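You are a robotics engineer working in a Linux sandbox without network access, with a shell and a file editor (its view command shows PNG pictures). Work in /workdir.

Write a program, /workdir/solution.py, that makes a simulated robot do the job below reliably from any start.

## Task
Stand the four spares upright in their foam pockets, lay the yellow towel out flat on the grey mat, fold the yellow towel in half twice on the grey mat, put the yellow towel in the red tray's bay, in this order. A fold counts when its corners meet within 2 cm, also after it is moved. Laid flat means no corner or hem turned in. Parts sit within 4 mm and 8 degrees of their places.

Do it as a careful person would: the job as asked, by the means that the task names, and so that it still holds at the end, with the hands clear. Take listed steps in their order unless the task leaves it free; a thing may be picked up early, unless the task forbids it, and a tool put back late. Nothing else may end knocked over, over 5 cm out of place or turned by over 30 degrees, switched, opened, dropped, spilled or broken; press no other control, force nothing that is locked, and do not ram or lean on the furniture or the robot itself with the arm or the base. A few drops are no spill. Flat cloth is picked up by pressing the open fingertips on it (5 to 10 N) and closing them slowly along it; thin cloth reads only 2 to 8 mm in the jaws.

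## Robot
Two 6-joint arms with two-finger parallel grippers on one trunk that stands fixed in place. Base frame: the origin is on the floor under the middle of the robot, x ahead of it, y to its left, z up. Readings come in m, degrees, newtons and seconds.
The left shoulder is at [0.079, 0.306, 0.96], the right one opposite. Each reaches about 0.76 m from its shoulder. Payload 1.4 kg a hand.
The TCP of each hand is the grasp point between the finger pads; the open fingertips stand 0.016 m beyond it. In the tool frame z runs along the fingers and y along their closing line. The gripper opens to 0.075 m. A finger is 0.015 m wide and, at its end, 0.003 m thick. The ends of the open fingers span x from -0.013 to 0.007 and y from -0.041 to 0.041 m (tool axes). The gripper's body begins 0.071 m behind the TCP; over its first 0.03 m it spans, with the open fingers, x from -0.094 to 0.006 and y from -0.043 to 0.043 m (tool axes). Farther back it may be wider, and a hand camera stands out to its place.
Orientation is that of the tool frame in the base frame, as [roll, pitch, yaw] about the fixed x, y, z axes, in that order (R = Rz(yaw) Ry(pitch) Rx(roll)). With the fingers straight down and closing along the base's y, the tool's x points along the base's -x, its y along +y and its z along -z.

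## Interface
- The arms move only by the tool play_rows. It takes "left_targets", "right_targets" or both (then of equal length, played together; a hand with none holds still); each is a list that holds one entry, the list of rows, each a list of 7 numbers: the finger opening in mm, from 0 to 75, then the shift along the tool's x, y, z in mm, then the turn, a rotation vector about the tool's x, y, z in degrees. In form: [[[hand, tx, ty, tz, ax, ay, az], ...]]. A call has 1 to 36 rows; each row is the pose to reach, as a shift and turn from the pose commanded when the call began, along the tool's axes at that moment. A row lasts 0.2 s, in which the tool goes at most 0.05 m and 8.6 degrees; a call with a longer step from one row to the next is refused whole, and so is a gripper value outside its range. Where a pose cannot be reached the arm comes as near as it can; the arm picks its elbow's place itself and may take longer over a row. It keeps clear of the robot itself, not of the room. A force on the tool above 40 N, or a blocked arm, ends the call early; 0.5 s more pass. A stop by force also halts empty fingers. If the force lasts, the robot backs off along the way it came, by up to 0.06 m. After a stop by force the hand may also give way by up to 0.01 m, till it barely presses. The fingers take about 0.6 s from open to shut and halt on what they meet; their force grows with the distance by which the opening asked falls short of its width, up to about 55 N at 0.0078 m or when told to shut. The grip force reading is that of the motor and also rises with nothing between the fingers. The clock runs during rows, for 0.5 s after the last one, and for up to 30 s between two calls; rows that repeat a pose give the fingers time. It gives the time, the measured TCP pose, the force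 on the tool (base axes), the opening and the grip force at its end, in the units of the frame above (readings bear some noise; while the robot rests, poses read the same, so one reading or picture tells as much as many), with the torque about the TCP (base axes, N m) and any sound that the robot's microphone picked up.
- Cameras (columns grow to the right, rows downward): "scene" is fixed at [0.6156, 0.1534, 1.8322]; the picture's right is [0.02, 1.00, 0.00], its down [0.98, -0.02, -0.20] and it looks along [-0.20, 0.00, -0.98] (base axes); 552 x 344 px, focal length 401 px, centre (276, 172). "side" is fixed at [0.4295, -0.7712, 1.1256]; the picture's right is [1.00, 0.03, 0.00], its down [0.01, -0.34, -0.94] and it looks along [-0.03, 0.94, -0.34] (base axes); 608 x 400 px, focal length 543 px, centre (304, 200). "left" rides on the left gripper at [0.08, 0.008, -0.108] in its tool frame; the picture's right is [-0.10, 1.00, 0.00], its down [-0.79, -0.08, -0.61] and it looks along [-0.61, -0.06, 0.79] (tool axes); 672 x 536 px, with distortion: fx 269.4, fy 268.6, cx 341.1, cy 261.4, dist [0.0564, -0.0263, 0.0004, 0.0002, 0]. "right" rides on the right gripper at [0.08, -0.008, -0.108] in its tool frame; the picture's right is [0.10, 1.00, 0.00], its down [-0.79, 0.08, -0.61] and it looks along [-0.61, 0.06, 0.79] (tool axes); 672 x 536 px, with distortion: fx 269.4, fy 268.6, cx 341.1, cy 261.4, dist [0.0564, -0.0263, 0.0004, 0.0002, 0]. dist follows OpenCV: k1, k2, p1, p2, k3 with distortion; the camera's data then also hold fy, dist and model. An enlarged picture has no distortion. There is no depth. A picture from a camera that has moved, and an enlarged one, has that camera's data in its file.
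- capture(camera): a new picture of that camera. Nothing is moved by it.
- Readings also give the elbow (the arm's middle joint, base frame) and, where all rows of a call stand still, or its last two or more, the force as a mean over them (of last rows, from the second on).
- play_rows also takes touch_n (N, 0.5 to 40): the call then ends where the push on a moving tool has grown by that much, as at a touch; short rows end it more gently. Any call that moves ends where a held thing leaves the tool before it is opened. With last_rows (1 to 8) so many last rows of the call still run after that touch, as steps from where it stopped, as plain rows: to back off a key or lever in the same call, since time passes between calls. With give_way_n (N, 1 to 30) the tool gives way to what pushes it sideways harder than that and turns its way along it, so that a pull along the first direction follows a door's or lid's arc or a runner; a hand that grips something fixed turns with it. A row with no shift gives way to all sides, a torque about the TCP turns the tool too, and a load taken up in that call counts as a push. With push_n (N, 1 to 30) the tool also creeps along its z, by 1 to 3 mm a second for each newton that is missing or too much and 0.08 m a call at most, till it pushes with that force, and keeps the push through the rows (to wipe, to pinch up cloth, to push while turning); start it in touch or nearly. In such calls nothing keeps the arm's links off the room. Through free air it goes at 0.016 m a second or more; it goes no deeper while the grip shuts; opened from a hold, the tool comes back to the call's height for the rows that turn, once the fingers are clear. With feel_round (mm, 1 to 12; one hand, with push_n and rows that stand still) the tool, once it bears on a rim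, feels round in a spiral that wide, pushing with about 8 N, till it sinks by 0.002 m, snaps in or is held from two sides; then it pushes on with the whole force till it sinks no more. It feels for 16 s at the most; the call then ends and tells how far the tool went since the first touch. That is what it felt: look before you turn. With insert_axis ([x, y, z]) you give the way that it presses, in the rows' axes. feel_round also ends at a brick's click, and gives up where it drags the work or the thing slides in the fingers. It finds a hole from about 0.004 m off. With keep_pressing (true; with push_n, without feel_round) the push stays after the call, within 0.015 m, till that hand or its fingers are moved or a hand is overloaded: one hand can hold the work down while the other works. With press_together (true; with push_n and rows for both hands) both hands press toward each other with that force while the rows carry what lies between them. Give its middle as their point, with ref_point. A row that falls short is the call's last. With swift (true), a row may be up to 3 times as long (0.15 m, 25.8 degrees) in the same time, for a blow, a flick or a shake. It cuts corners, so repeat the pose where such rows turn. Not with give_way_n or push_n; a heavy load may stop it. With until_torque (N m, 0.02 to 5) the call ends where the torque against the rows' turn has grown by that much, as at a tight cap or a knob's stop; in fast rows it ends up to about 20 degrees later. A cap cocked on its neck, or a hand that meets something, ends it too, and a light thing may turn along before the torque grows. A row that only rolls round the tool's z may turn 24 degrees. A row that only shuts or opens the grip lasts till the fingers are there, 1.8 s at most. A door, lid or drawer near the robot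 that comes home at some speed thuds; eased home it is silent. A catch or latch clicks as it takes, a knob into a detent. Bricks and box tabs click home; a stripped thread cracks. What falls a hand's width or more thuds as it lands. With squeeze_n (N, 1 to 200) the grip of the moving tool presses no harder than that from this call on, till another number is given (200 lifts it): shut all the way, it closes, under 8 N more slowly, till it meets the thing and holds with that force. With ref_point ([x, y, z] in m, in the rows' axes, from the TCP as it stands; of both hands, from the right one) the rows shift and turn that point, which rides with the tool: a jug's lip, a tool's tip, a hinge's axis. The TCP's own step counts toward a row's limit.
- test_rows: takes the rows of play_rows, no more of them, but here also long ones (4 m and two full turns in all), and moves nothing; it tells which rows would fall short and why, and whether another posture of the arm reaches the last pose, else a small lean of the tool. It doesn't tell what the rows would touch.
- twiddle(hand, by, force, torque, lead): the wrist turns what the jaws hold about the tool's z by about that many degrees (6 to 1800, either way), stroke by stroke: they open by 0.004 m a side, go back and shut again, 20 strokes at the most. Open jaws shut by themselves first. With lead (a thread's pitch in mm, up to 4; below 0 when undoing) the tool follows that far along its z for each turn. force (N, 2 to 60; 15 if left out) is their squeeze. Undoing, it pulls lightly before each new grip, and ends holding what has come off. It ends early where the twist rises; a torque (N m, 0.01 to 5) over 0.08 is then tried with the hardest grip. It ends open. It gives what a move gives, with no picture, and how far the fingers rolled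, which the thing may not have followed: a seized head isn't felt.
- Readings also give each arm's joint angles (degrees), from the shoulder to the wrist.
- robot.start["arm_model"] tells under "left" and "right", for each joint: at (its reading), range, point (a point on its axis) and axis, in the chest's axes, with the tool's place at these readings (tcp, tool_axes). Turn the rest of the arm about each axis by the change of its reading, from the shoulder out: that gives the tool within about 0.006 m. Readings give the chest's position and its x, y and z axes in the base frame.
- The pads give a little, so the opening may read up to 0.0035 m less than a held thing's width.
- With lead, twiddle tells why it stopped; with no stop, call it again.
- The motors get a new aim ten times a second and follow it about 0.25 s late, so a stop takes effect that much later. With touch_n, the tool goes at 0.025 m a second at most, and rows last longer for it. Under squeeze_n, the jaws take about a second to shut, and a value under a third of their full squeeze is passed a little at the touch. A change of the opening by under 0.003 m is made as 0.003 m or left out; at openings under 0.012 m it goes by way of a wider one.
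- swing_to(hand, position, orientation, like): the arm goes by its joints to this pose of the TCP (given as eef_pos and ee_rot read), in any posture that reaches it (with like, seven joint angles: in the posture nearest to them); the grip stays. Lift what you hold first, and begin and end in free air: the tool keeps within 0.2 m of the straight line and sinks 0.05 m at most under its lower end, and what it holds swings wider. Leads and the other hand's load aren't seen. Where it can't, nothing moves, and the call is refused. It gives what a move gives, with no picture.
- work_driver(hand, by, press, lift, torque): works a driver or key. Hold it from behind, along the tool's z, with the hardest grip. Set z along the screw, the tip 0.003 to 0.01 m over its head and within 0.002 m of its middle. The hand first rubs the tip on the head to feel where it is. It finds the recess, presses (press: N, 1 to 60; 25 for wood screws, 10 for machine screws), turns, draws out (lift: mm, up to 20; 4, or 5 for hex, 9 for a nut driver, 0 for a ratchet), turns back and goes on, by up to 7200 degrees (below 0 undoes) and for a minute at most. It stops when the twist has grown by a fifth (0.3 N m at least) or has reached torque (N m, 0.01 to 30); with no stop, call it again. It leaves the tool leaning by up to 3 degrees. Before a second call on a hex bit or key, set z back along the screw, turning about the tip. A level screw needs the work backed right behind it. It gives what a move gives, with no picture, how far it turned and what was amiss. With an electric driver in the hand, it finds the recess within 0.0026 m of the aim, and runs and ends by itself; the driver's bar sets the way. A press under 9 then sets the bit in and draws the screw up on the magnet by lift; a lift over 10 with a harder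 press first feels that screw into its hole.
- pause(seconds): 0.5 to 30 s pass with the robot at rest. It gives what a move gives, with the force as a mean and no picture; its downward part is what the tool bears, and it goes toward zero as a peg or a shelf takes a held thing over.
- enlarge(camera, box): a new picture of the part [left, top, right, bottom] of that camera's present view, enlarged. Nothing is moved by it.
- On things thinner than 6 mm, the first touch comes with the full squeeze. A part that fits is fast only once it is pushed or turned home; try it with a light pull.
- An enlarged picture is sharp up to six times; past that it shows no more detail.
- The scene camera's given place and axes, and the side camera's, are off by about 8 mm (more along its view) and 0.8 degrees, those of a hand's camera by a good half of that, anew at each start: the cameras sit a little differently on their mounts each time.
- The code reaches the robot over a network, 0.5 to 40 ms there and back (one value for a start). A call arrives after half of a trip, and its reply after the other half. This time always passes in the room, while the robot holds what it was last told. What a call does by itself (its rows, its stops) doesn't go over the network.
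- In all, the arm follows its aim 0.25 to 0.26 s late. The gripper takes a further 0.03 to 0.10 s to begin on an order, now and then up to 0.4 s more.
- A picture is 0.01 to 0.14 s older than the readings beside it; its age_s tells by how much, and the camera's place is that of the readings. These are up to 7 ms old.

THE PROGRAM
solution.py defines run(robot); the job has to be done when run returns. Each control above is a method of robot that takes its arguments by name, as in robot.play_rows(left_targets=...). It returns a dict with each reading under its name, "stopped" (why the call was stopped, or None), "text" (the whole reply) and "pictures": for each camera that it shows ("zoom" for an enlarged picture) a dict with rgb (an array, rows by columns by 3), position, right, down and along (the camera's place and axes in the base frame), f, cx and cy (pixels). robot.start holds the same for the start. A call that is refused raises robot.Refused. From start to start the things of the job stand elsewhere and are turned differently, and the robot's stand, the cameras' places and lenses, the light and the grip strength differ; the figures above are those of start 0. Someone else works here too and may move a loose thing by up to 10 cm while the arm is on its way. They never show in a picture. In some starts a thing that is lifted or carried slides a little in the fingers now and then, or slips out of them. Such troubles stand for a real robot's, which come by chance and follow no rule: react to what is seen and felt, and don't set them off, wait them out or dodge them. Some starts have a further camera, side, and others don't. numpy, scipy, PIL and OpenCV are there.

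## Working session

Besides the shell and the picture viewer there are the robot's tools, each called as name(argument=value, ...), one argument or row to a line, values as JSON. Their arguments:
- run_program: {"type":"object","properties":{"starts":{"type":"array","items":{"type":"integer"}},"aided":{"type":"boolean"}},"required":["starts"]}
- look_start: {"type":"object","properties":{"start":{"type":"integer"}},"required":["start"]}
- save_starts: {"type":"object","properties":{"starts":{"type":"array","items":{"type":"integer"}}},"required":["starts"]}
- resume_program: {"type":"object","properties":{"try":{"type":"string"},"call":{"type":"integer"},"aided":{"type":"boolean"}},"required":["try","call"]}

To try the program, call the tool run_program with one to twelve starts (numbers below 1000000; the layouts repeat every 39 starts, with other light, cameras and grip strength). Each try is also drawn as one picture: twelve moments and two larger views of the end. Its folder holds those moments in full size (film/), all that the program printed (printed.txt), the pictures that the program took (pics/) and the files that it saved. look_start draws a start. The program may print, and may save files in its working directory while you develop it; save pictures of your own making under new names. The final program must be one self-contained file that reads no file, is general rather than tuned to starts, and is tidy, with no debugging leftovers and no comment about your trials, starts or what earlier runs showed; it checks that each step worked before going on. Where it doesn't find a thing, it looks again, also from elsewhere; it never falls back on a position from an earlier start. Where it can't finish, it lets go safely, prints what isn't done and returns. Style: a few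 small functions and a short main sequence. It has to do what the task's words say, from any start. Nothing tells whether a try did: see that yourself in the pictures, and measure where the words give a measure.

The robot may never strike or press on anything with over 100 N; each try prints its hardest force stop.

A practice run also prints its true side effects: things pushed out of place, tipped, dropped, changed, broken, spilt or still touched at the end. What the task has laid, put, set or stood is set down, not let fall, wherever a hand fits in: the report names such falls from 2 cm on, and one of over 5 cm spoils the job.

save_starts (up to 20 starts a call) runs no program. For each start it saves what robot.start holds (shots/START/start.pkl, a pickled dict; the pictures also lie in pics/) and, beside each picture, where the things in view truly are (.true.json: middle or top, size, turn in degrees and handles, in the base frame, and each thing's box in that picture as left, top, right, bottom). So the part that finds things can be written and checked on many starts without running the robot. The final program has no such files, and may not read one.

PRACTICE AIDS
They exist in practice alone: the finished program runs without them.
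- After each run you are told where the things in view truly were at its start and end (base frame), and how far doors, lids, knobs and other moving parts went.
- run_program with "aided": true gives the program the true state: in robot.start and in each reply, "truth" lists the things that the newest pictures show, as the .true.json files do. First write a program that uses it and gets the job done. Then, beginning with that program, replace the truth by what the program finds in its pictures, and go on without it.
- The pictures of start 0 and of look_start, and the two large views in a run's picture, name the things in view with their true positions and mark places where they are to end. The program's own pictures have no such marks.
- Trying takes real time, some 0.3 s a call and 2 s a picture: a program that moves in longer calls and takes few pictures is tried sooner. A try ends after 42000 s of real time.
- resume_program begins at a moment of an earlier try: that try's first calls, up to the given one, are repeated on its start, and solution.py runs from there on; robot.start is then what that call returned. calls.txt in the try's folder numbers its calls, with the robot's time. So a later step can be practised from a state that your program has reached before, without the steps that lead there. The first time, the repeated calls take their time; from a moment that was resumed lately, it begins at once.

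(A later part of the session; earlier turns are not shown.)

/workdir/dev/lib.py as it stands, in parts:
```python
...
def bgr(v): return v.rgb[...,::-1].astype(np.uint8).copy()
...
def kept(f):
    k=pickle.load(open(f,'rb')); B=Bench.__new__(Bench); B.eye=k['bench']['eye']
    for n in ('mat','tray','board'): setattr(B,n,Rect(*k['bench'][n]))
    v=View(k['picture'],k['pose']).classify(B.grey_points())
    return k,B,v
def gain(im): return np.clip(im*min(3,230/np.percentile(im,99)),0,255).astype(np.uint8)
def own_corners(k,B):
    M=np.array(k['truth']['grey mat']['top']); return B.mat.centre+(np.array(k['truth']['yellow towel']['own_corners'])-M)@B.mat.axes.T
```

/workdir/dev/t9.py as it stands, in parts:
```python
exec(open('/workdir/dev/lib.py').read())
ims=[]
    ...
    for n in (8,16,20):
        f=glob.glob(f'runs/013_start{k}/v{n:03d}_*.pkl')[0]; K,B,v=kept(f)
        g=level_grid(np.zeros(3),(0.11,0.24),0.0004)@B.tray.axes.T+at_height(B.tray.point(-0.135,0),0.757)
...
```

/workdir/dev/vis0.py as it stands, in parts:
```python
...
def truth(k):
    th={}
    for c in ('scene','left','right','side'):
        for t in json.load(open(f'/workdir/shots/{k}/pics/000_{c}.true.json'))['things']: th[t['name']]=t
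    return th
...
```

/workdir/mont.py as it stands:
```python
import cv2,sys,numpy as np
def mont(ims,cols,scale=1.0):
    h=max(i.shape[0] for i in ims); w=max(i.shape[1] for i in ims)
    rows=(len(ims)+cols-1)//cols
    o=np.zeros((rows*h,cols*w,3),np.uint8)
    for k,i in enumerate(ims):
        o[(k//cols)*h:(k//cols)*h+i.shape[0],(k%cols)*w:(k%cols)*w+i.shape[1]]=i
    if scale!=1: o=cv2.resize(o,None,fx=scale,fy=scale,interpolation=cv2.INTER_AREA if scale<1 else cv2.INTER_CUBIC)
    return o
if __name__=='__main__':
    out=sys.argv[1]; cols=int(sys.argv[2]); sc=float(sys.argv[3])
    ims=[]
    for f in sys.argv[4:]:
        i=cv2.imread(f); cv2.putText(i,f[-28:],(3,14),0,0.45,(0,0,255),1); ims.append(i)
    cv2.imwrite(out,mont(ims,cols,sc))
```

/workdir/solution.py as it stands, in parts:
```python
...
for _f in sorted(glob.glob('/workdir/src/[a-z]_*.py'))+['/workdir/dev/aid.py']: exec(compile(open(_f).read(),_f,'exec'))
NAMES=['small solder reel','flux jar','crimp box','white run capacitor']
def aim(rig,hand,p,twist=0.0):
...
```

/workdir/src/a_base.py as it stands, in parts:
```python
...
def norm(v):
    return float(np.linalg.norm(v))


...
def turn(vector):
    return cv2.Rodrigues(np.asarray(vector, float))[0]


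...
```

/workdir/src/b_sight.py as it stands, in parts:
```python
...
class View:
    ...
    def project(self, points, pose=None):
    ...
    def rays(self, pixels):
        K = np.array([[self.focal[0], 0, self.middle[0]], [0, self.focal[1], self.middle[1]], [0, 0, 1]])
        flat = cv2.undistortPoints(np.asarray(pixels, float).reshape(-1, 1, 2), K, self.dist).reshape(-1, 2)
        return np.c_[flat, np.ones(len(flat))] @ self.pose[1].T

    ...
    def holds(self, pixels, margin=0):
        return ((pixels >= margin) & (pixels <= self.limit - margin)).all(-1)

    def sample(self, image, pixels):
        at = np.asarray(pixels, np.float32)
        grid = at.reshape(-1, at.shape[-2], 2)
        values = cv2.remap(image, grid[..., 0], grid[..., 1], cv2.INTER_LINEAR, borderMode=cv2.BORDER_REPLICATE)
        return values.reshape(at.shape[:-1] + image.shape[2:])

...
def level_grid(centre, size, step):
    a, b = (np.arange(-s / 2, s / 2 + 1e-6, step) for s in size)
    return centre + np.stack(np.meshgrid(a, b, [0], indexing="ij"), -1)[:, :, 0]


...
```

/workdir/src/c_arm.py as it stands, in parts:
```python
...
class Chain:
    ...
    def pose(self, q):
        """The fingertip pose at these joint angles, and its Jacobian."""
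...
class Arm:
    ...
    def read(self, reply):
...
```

View /workdir/v/a.png

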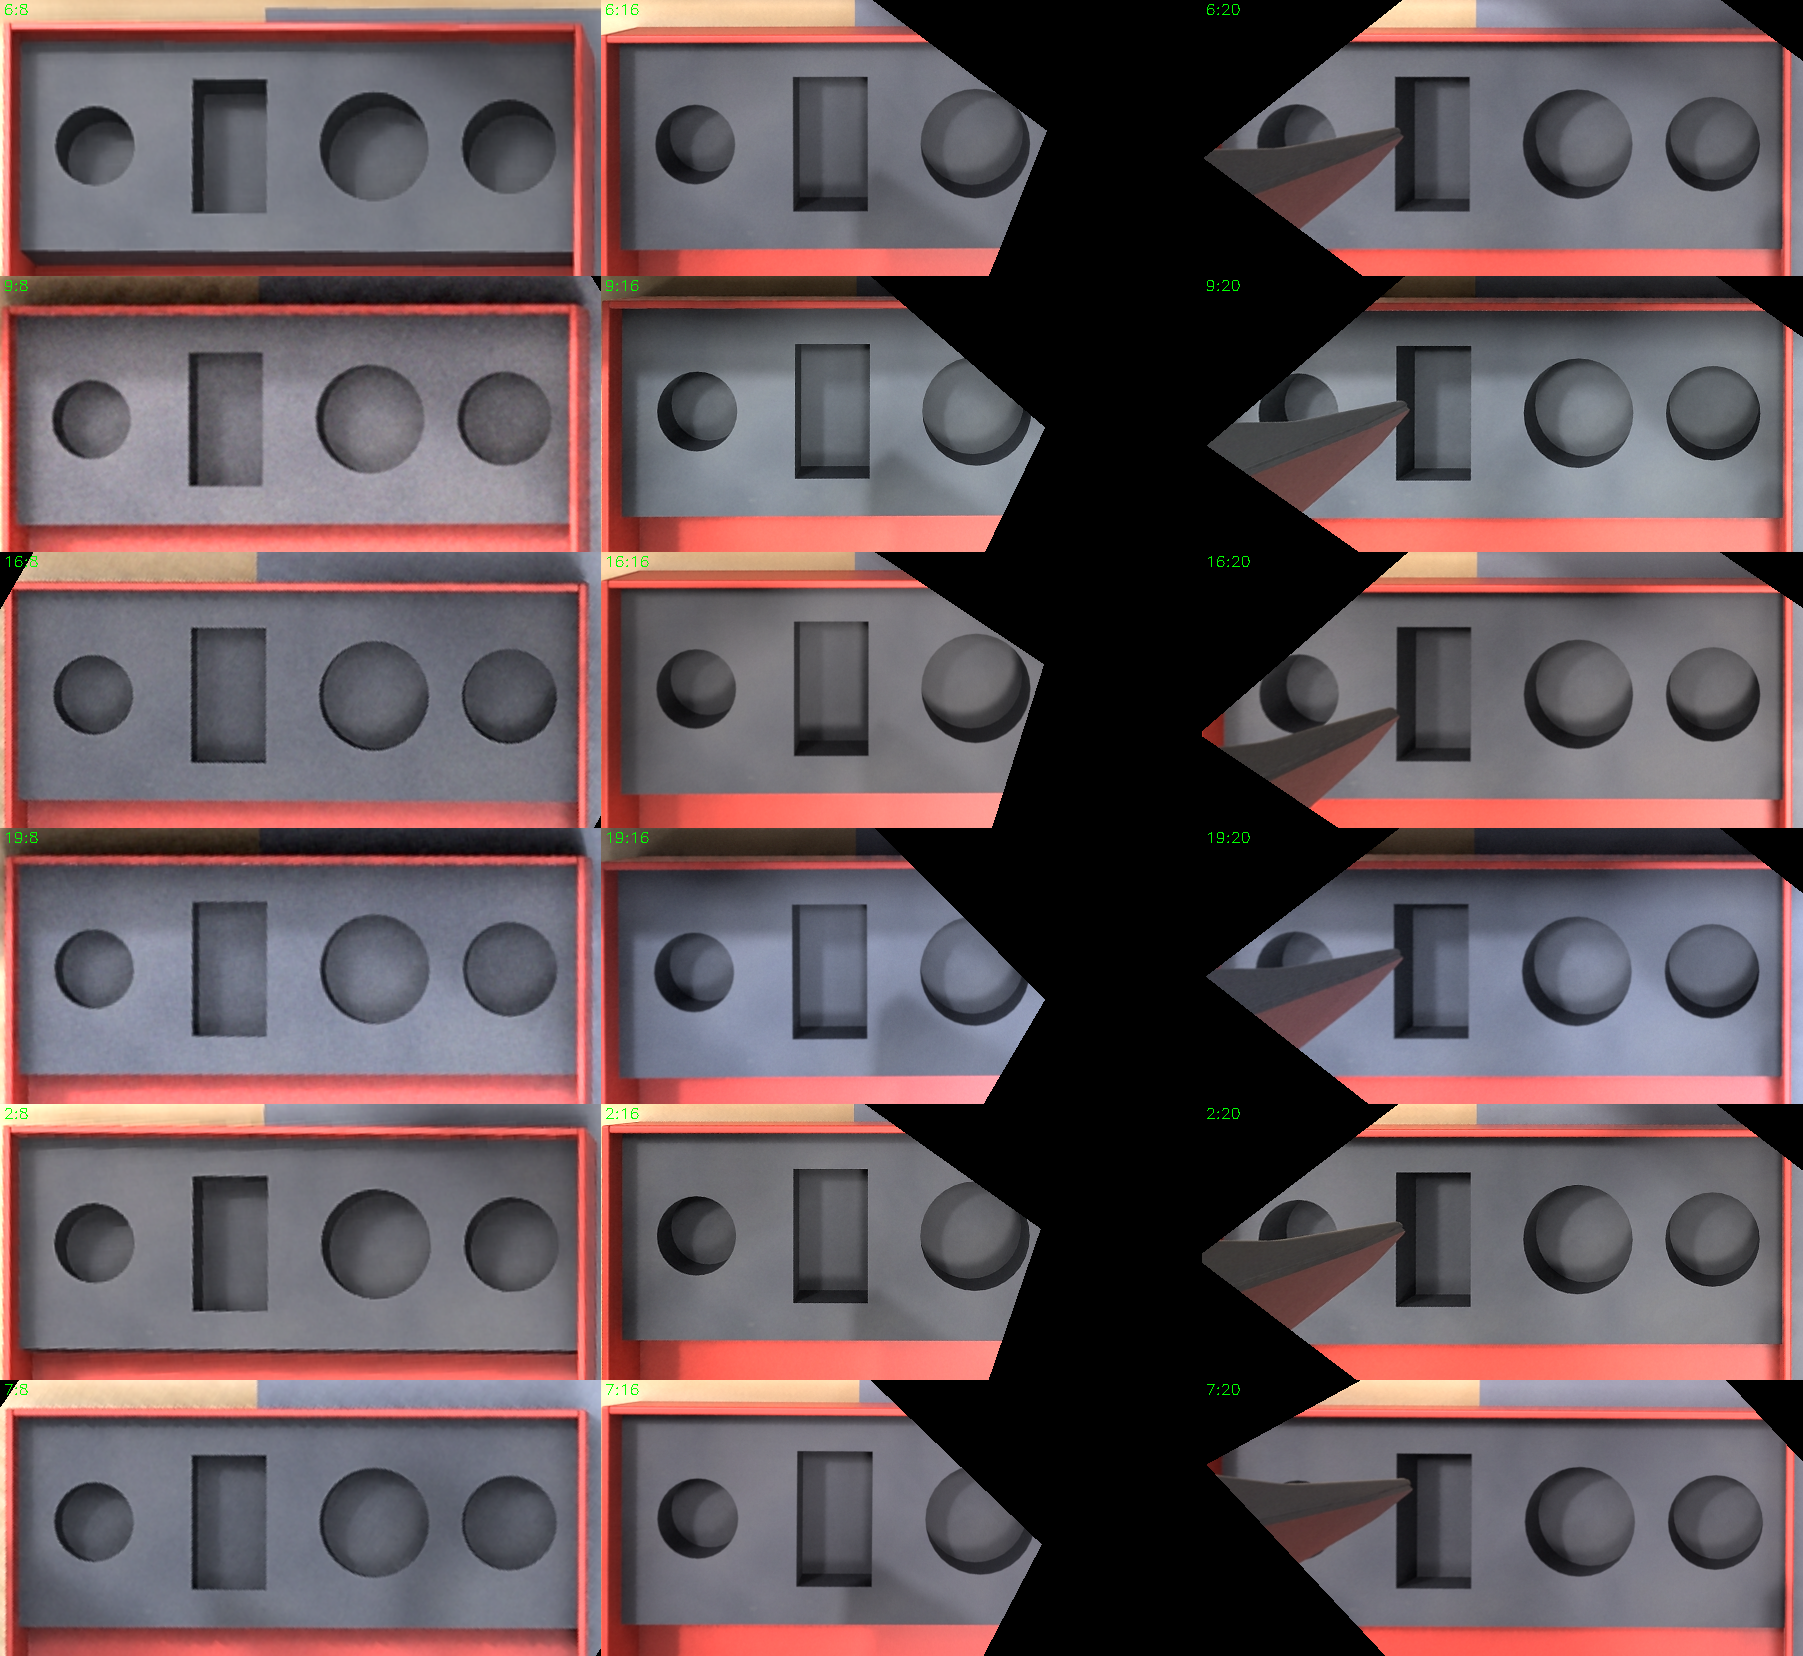

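```bash
cd /workdir; cat > dev/t10.py <<'EOF'
exec(open('/workdir/dev/lib.py').read())
A=[];Bm=[]
for k in (6,9,16,19,2,7,14,17,3,13,21,22):
    for n in (9,10,11,12):
        K,B,v=kept(glob.glob(f'runs/013_start{k}/v{n:03d}_*.pkl')[0]); im=gain(bgr(v)); h,w=im.shape[:2]; im=im[h//2-110:h//2+110,w//2-110:w//2+110].copy()
        cv2.putText(im,f"{k}:{n}",(3,14),0,0.5,(0,0,255),1); A.append(im)
    for n in (14,18,22,24):
        K,B,v=kept(glob.glob(f'runs/013_start{k}/v{n:03d}_*.pkl')[0]); im=gain(bgr(v)); im=cv2.resize(im,None,fx=240/im.shape[1],fy=240/im.shape[1],interpolation=cv2.INTER_AREA)
        cv2.putText(im,f"{k}:{n}",(3,14),0,0.5,(0,0,255),1); Bm.append(im)
cv2.imwrite('v/a.png',mont(A,8)); cv2.imwrite('v/b.png',mont(Bm,8))
for k in range(26):
    T=truth(k); M=np.array(T['grey mat']['top'])
    print(k,[(np.round((np.array(T[n]['centre'])-M)*1000).astype(int).tolist(),T[n]['tilt']) for n in ['small solder reel','flux jar','crimp box','white run capacitor'] if n in T])
EOF
python3 dev/t10.py
```

```text
0 [([-197, 244, 26], 0), ([75, 205, 22], 16), ([-84, 362, 22], 16), ([-157, 339, 37], 0)]
1 [([-192, 261, 26], 0), ([101, 222, 22], 16), ([-5, 260, 25], 0), ([96, 325, 37], 0)]
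2 [([-183, 248, 26], 0), ([-152, 355, 22], 17), ([-5, 232, 25], 0), ([-11, 301, 37], 0)]
3 [([49, 333, 26], 0), ([63, 263, 26], 0), ([-193, 249, 25], 0), ([2, 201, 15], 90)]
4 [([40, 210, 23], 25), ([-219, 329, 22], 17), ([-169, 238, 25], 0), ([-156, 345, 37], 0)]
5 [([-148, 322, 26], 0), ([-110, 253, 26], 0), ([35, 212, 25], 0), ([-179, 178, 15], 90)]
6 [([-64, 230, 26], 0), ([-179, 284, 26], 0), ([-50, 327, 25], 0), ([101, 283, 37], 0)]
7 [([111, 281, 26], 0), ([-77, 213, 26], 0), ([22, 317, 25], 0), ([-43, 378, 15], 90)]
8 [([127, 257, 22], 19), ([-198, 338, 26], 0), ([-133, 241, 25], 0), ([-62, 190, 15], 90)]
9 [([-144, 339, 26], 0), ([-47, 328, 26], 0), ([104, 234, 25], 0), ([-17, 255, 37], 0)]
10 [([-89, 209, 23], 24), ([-173, 322, 26], 0), ([-85, 323, 25], 0), ([40, 339, 37], 0)]
11 [([-196, 314, 23], 26), ([99, 222, 22], 17), ([-145, 240, 25], 0), ([37, 273, 37], 0)]
12 [([-61, 205, 22], 22), ([-173, 344, 26], 0), ([-48, 354, 23], 18), ([-98, 289, 37], 0)]
13 [([-177, 297, 26], 0), ([-186, 235, 26], 0), ([57, 208, 22], 18), ([-64, 388, 15], 90)]
14 [([-47, 220, 26], 0), ([-161, 329, 26], 0), ([-93, 355, 23], 16), ([69, 241, 37], 0)]
15 [([-20, 310, 26], 0), ([128, 212, 22], 17), ([-22, 235, 25], 0), ([153, 300, 15], 90)]
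16 [([57, 332, 26], 0), ([-91, 369, 22], 17), ([-122, 274, 25], 0), ([111, 275, 37], 0)]
17 [([-194, 283, 26], 0), ([-11, 216, 23], 20), ([-7, 307, 25], 0), ([-78, 311, 37], 0)]
18 [([3, 287, 26], 0), ([-153, 289, 26], 0), ([-168, 213, 24], 17), ([162, 325, 15], 90)]
19 [([51, 239, 26], 0), ([-185, 363, 22], 16), ([-115, 224, 25], 0), ([46, 326, 37], 0)]
20 [([-175, 325, 26], 0), ([-198, 211, 23], 19), ([-19, 253, 25], 0), ([-45, 332, 37], 0)]
21 [([-174, 263, 26], 0), ([-78, 219, 26], 0), ([84, 245, 25], 0), ([31, 390, 15], 90)]
22 [([-196, 387, 18], 90), ([129, 242, 22], 17), ([-14, 229, 25], 0), ([-141, 268, 37], 0)]
23 [([-186, 322, 26], 0), ([-182, 206, 22], 17), ([-57, 221, 25], 0), ([40, 333, 37], 0)]
24 [([-169, 237, 26], 0), ([-94, 204, 23], 19), ([-25, 342, 25], 0), ([123, 237, 37], 0)]
25 [([108, 285, 26], 0), ([-37, 222, 22], 17), ([-203, 324, 25], 0), ([-23, 319, 37], 0)]
```

View /workdir/v/a.png

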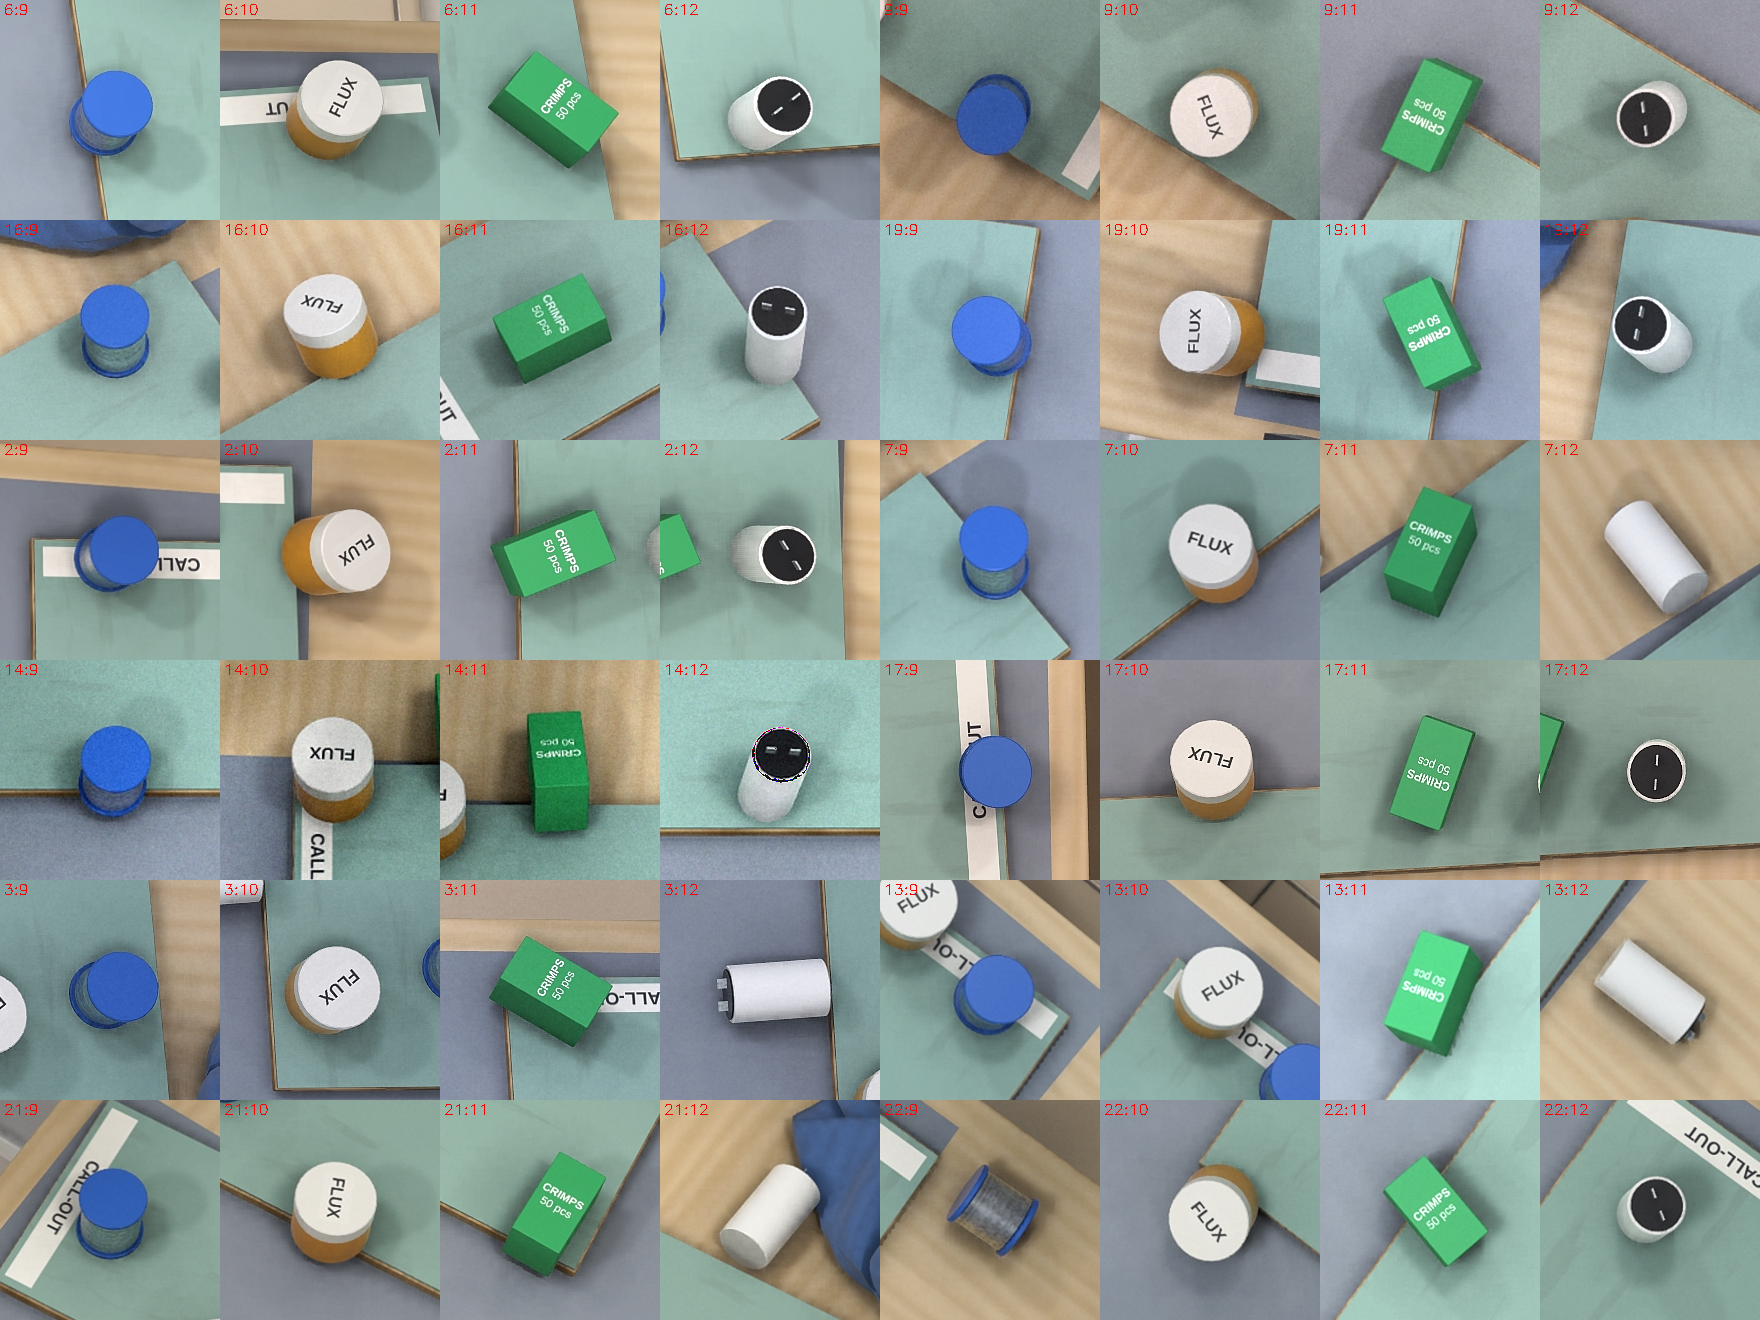

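View /workdir/v/b.png

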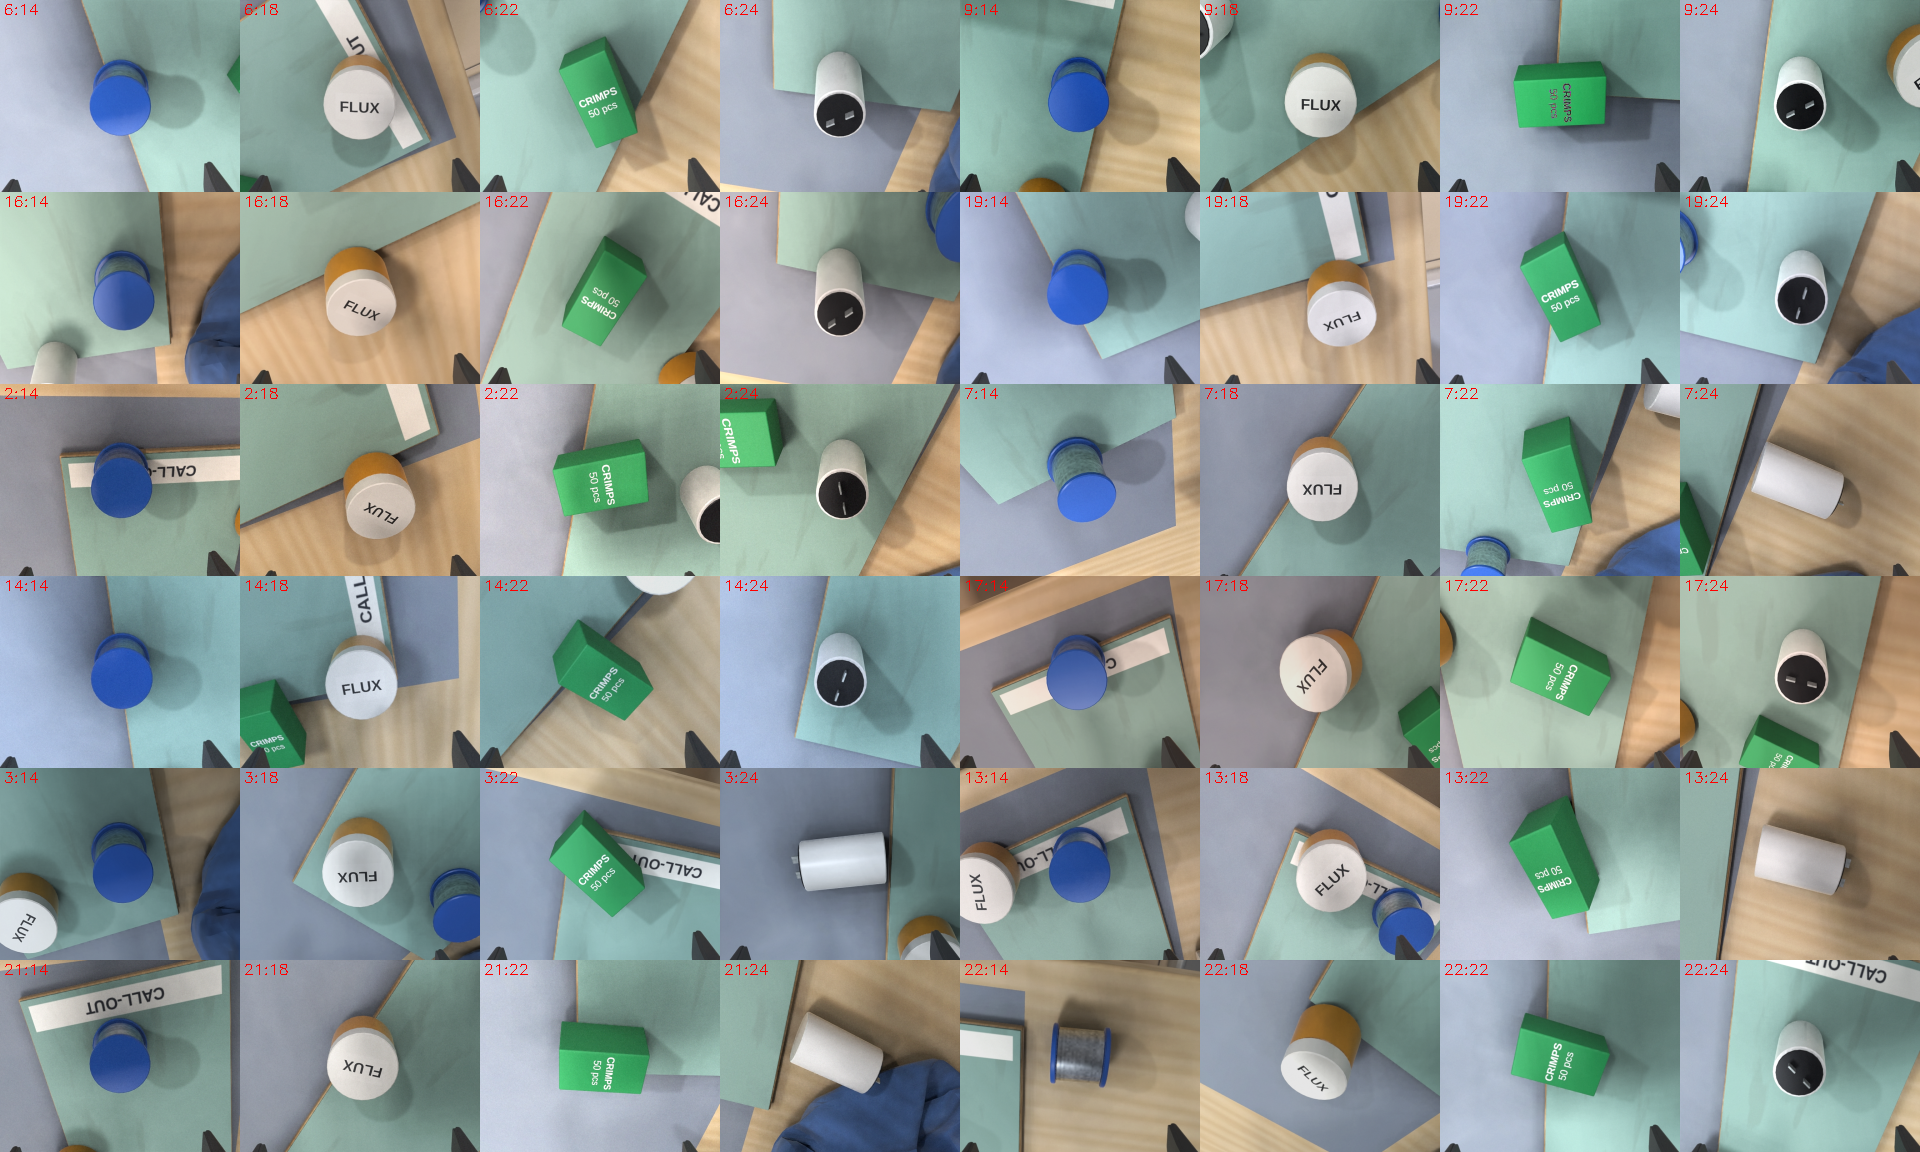

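```bash
cd /workdir; cat > dev/t11.py <<'EOF'
exec(open('/workdir/dev/lib.py').read())
NAMES=['small solder reel','flux jar','crimp box','white run capacitor']
# exposure of enlargements against the wide picture
for k in (6,9,14,3):
    for n in (13,17,15):
        K,B,v=kept(glob.glob(f'runs/013_start{k}/v{n:03d}_*.pkl')[0]); K2,B2,z=kept(glob.glob(f'runs/013_start{k}/v{n+1:03d}_*.pkl')[0])
        uv=np.random.rand(1,3000,2)*z.limit; P=z.pose[0]+z.rays(uv[0]); a=z.sample(z.rgb,uv)[0]; b=v.sample(v.rgb,v.project(P)[None])[0]
        print(k,n,np.median(a/b,0),K2['picture']['rgb'].shape,K2['picture']['f'])
    K,B,v=kept(glob.glob(f'runs/013_start{k}/v007_*.pkl')[0])
    for n in (9,10,11,12):
        K2,B2,z=kept(glob.glob(f'runs/013_start{k}/v{n:03d}_*.pkl')[0])
        uv=np.random.rand(1,3000,2)*z.limit; P=z.pose[0]+z.rays(uv[0]); a=z.sample(z.rgb,uv)[0]; b=v.sample(v.rgb,v.project(P)[None])[0]
        print(k,n,np.median(a/b,0),K2['picture']['rgb'].shape,K2['picture']['f'])
EOF
python3 dev/t11.py
```

```text
6 13 [0.9666 0.9678 0.9683] (538, 672, 3) 1041.3
6 17 [0.9479 0.9487 0.9475] (538, 672, 3) 1032.9
6 15 [0.8938 0.8888 0.8875] (538, 672, 3) 748.5
6 9 [1.003  1.0033 1.0032] (344, 552, 3) 2066.9
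6 10 [1.0033 1.0033 1.0033] (344, 552, 3) 2150.7
6 11 [1.0035 1.0039 1.004 ] (344, 552, 3) 2066.9
6 12 [1.002  1.0026 1.0027] (344, 552, 3) 1964.8
9 13 [0.8909 0.8934 0.8896] (538, 672, 3) 978.5
9 17 [1.0787 1.0772 1.0779] (538, 672, 3) 979.1
9 15 [1.0671 1.0737 1.0743] (538, 672, 3) 734.2
9 9 [0.9997 1.0006 1.0013] (344, 552, 3) 2709.4
9 10 [1.0019 1.0028 1.0032] (344, 552, 3) 2709.4
9 11 [1.0015 1.0024 1.0022] (344, 552, 3) 2755.3
9 12 [1.0018 1.0023 1.0025] (344, 552, 3) 2709.4
14 13 [0.9201 0.9222 0.924 ] (538, 672, 3) 1007.3
14 17 [0.942  0.9443 0.945 ] (538, 672, 3) 1011.9
14 15 [1.0615 1.0703 1.0716] (538, 672, 3) 747.8
14 9 [1.003  1.0027 1.003 ] (344, 552, 3) 2143.0
14 10 [1.0013 1.0022 1.0024] (344, 552, 3) 2192.9
14 11 [1.0022 1.0053 1.0043] (344, 552, 3) 2192.9
14 12 [1.0012 1.0017 1.0022] (344, 552, 3) 2143.0
3 13 [0.9196 0.9213 0.9214] (538, 672, 3) 954.2
3 17 [1.0416 1.0415 1.041 ] (538, 672, 3) 958.4
3 15 [0.953  0.951  0.9509] (538, 672, 3) 737.4
3 9 [1.0205 1.0198 1.0206] (344, 552, 3) 2032.0
3 10 [1.0181 1.0176 1.0171] (344, 552, 3) 2032.0
3 11 [1.0166 1.0162 1.0159] (344, 552, 3) 2111.2
3 12 [1.0183 1.0174 1.0167] (344, 552, 3) 2057.8
```

```bash
cd /workdir; cat > dev/t12.py <<'EOF'
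exec(open('/workdir/dev/lib.py').read())
NAMES=['small solder reel','flux jar','crimp box','white run capacitor']
def raw(v):
    light=np.log(cv2.GaussianBlur(v.rgb,(0,0),0.8)+4); return np.dstack([light[...,0]-light[...,1],light[...,2]-light[...,1],light[...,1]])
S={}
def add(key,v,tone,P,N=None):
    P=np.asarray(P).reshape(-1,3)
    if N is not None:
        d=v.pose[0]-P; P=P[(d*N).sum(1)/np.linalg.norm(d,axis=1)>0.3]
    uv=v.project(P); uv=uv[v.holds(uv)]
    if len(uv)>2: S.setdefault(key,[]).append(v.sample(tone,uv[None])[0])
a=np.linspace(0,2*np.pi,24,endpoint=False); C=np.c_[np.cos(a),np.sin(a),0*a]
for k in (6,9,16,19,2,7,14,17,3,13,21,22):
    G=lambda n:kept(glob.glob(f'runs/013_start{k}/v{n:03d}_*.pkl')[0])
    for i,name in enumerate(NAMES):
        for wide,n in ((7,9+i),((13,17,21,23)[i],(14,18,22,24)[i])):
            K,B,w=G(wide); grey=(raw(w)-w.tone)[0,0]; K,B,v=G(n); tone=raw(v)-grey
            t=K['truth'][name]; M=np.array(K['truth']['grey mat']['top']); c=B.mat.centre+(np.array(t['centre'])-M)@B.mat.axes.T
            if wide==7 and i==0:
                add('shirt',w,w.tone,level_grid(B.mat.centre+(0.136,0.482,0.06),(0.1,0.1),0.01))
                add('wood',w,w.tone,level_grid(B.mat.centre+(-0.1,0.46,0),(0.1,0.06),0.01))
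                add('board',w,w.tone,level_grid(B.board.centre,(0.2,0.1),0.02))
                add('towel',w,w.tone,level_grid(B.mat.centre+(-0.06,0,0.03),(0.04,0.1),0.01))
                add('mat',w,w.tone,level_grid(B.mat.centre+(0.1,0,0.0),(0.14,0.3),0.02))
            if t['tilt']==90 and i==3: add('cap lying',v,tone,c+0.015*Z+0.005*C)
            if t['tilt']: continue
            r,h=t['size'][0]/2,t['size'][2]/2
            if i==0: add('reel top',v,tone,c+h*Z+0.6*r*C); add('reel side',v,tone,c+0.83*r*C-0.004*Z,C)
            if i==1: add('jar top',v,tone,c+h*Z+0.8*r*C); add('jar side',v,tone,c+r*C-0.006*Z,C); add('jar lid',v,tone,c+r*C+0.013*Z,C)
            if i==2:
                R=turn(Z*np.radians(t['yaw'])); add('box top',v,tone,c+h*Z+(0.004*C+0.018*Y)@R.T)
                for s in (-1,1): add('box side',v,tone,c+(level_grid(np.zeros(3),(0.016,0.03),0.005).reshape(-1,3)[:,[2,1,0]]+s*0.014*X)@R.T,s*R[:,0])
            if i==3: add('cap top',v,tone,c+0.021*Z+0.6*r*C); add('cap side',v,tone,c+r*C-0.004*Z,C)
im=np.full((900,1800,3),255,np.uint8)
for j,(key,L) in enumerate(S.items()):
    A=np.vstack(L); print(f'{key:10s}',len(L),*[np.percentile(A[:,c],[2,15,50,85,98]).round(2) for c in range(3)])
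    col=tuple(int(x) for x in cv2.cvtColor(np.uint8([[[j*37%180,255,120+120*(j%2)]]]),cv2.COLOR_HSV2BGR)[0,0])
    for r,b,g in A[np.random.permutation(len(A))[:500]]:
        cv2.circle(im,(int(550+r*330),int(300-b*280)),1,col,-1); cv2.circle(im,(int(1500+b*280),int(300-g*200)),1,col,-1)
    r,b,g=np.median(A,0); cv2.putText(im,key,(int(550+r*330),int(300-b*280)),0,0.5,(0,0,0),1); cv2.putText(im,key,(int(1500+b*280),int(300-g*200)),0,0.5,(0,0,0),1); cv2.putText(im,key,(10,20+18*j),0,0.5,col,2)
cv2.imwrite('v/a.png',im)
EOF
python3 dev/t12.py
```

```text
shirt      11 [-0.35 -0.27 -0.26 -0.23 -0.16] [0.24 0.29 0.31 0.32 0.35] [-1.15 -0.49 -0.4  -0.35 -0.31]
wood       11 [0.16 0.17 0.18 0.19 0.2 ] [-0.36 -0.33 -0.3  -0.28 -0.27] [-0.13  0.02  0.15  0.19  0.23]
board      12 [-0.65 -0.16 -0.14 -0.13  0.04] [-0.46 -0.14 -0.13 -0.12 -0.03] [-0.42 -0.    0.13  0.17  0.25]
towel      12 [0.26 0.29 0.3  0.31 0.35] [-1.17 -1.13 -1.07 -0.82 -0.6 ] [-0.46 -0.11  0.01  0.08  0.12]
mat        12 [-0.01 -0.01 -0.    0.    0.01] [-0.01 -0.01 -0.    0.    0.01] [-0.06 -0.01  0.02  0.06  0.09]
reel top   22 [-0.68 -0.6  -0.51 -0.37 -0.24] [0.39 0.47 0.54 0.58 0.62] [-0.97 -0.83 -0.43 -0.29 -0.24]
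reel side  8 [-0.23 -0.22 -0.2  -0.06 -0.04] [-0.11 -0.11 -0.07  0.1   0.13] [-0.87 -0.71 -0.42 -0.24 -0.2 ]
jar top    14 [0.   0.05 0.06 0.06 0.07] [-0.12 -0.11 -0.1  -0.09 -0.03] [0.04 0.23 0.42 0.49 0.54]
jar side   5 [0.3  0.32 0.37 0.4  0.42] [-0.92 -0.83 -0.71 -0.63 -0.59] [-0.83 -0.74 -0.45 -0.35 -0.29]
jar lid    5 [0.01 0.02 0.04 0.06 0.07] [-0.16 -0.15 -0.12 -0.1  -0.1 ] [-0.3  -0.11  0.08  0.13  0.21]
box top    20 [-1.16 -0.94 -0.86 -0.77 -0.72] [-0.66 -0.59 -0.56 -0.52 -0.49] [-0.19 -0.13  0.09  0.15  0.19]
box side   5 [-0.85 -0.83 -0.8  -0.74 -0.7 ] [-0.57 -0.56 -0.54 -0.53 -0.51] [-0.66 -0.59 -0.48 -0.41 -0.38]
cap top    16 [-0.01  0.02  0.04  0.06  0.09] [-0.08 -0.05 -0.03 -0.01  0.02] [-1.95 -1.63 -1.26 -1.05 -0.32]
cap side   5 [-0.02 -0.01  0.01  0.03  0.04] [-0.12 -0.11 -0.1  -0.09 -0.08] [-0.44 -0.22  0.04  0.15  0.21]
cap lying  8 [0.04 0.04 0.05 0.05 0.06] [-0.09 -0.09 -0.08 -0.08 -0.07] [-0.11  0.23  0.43  0.5   0.56]
```

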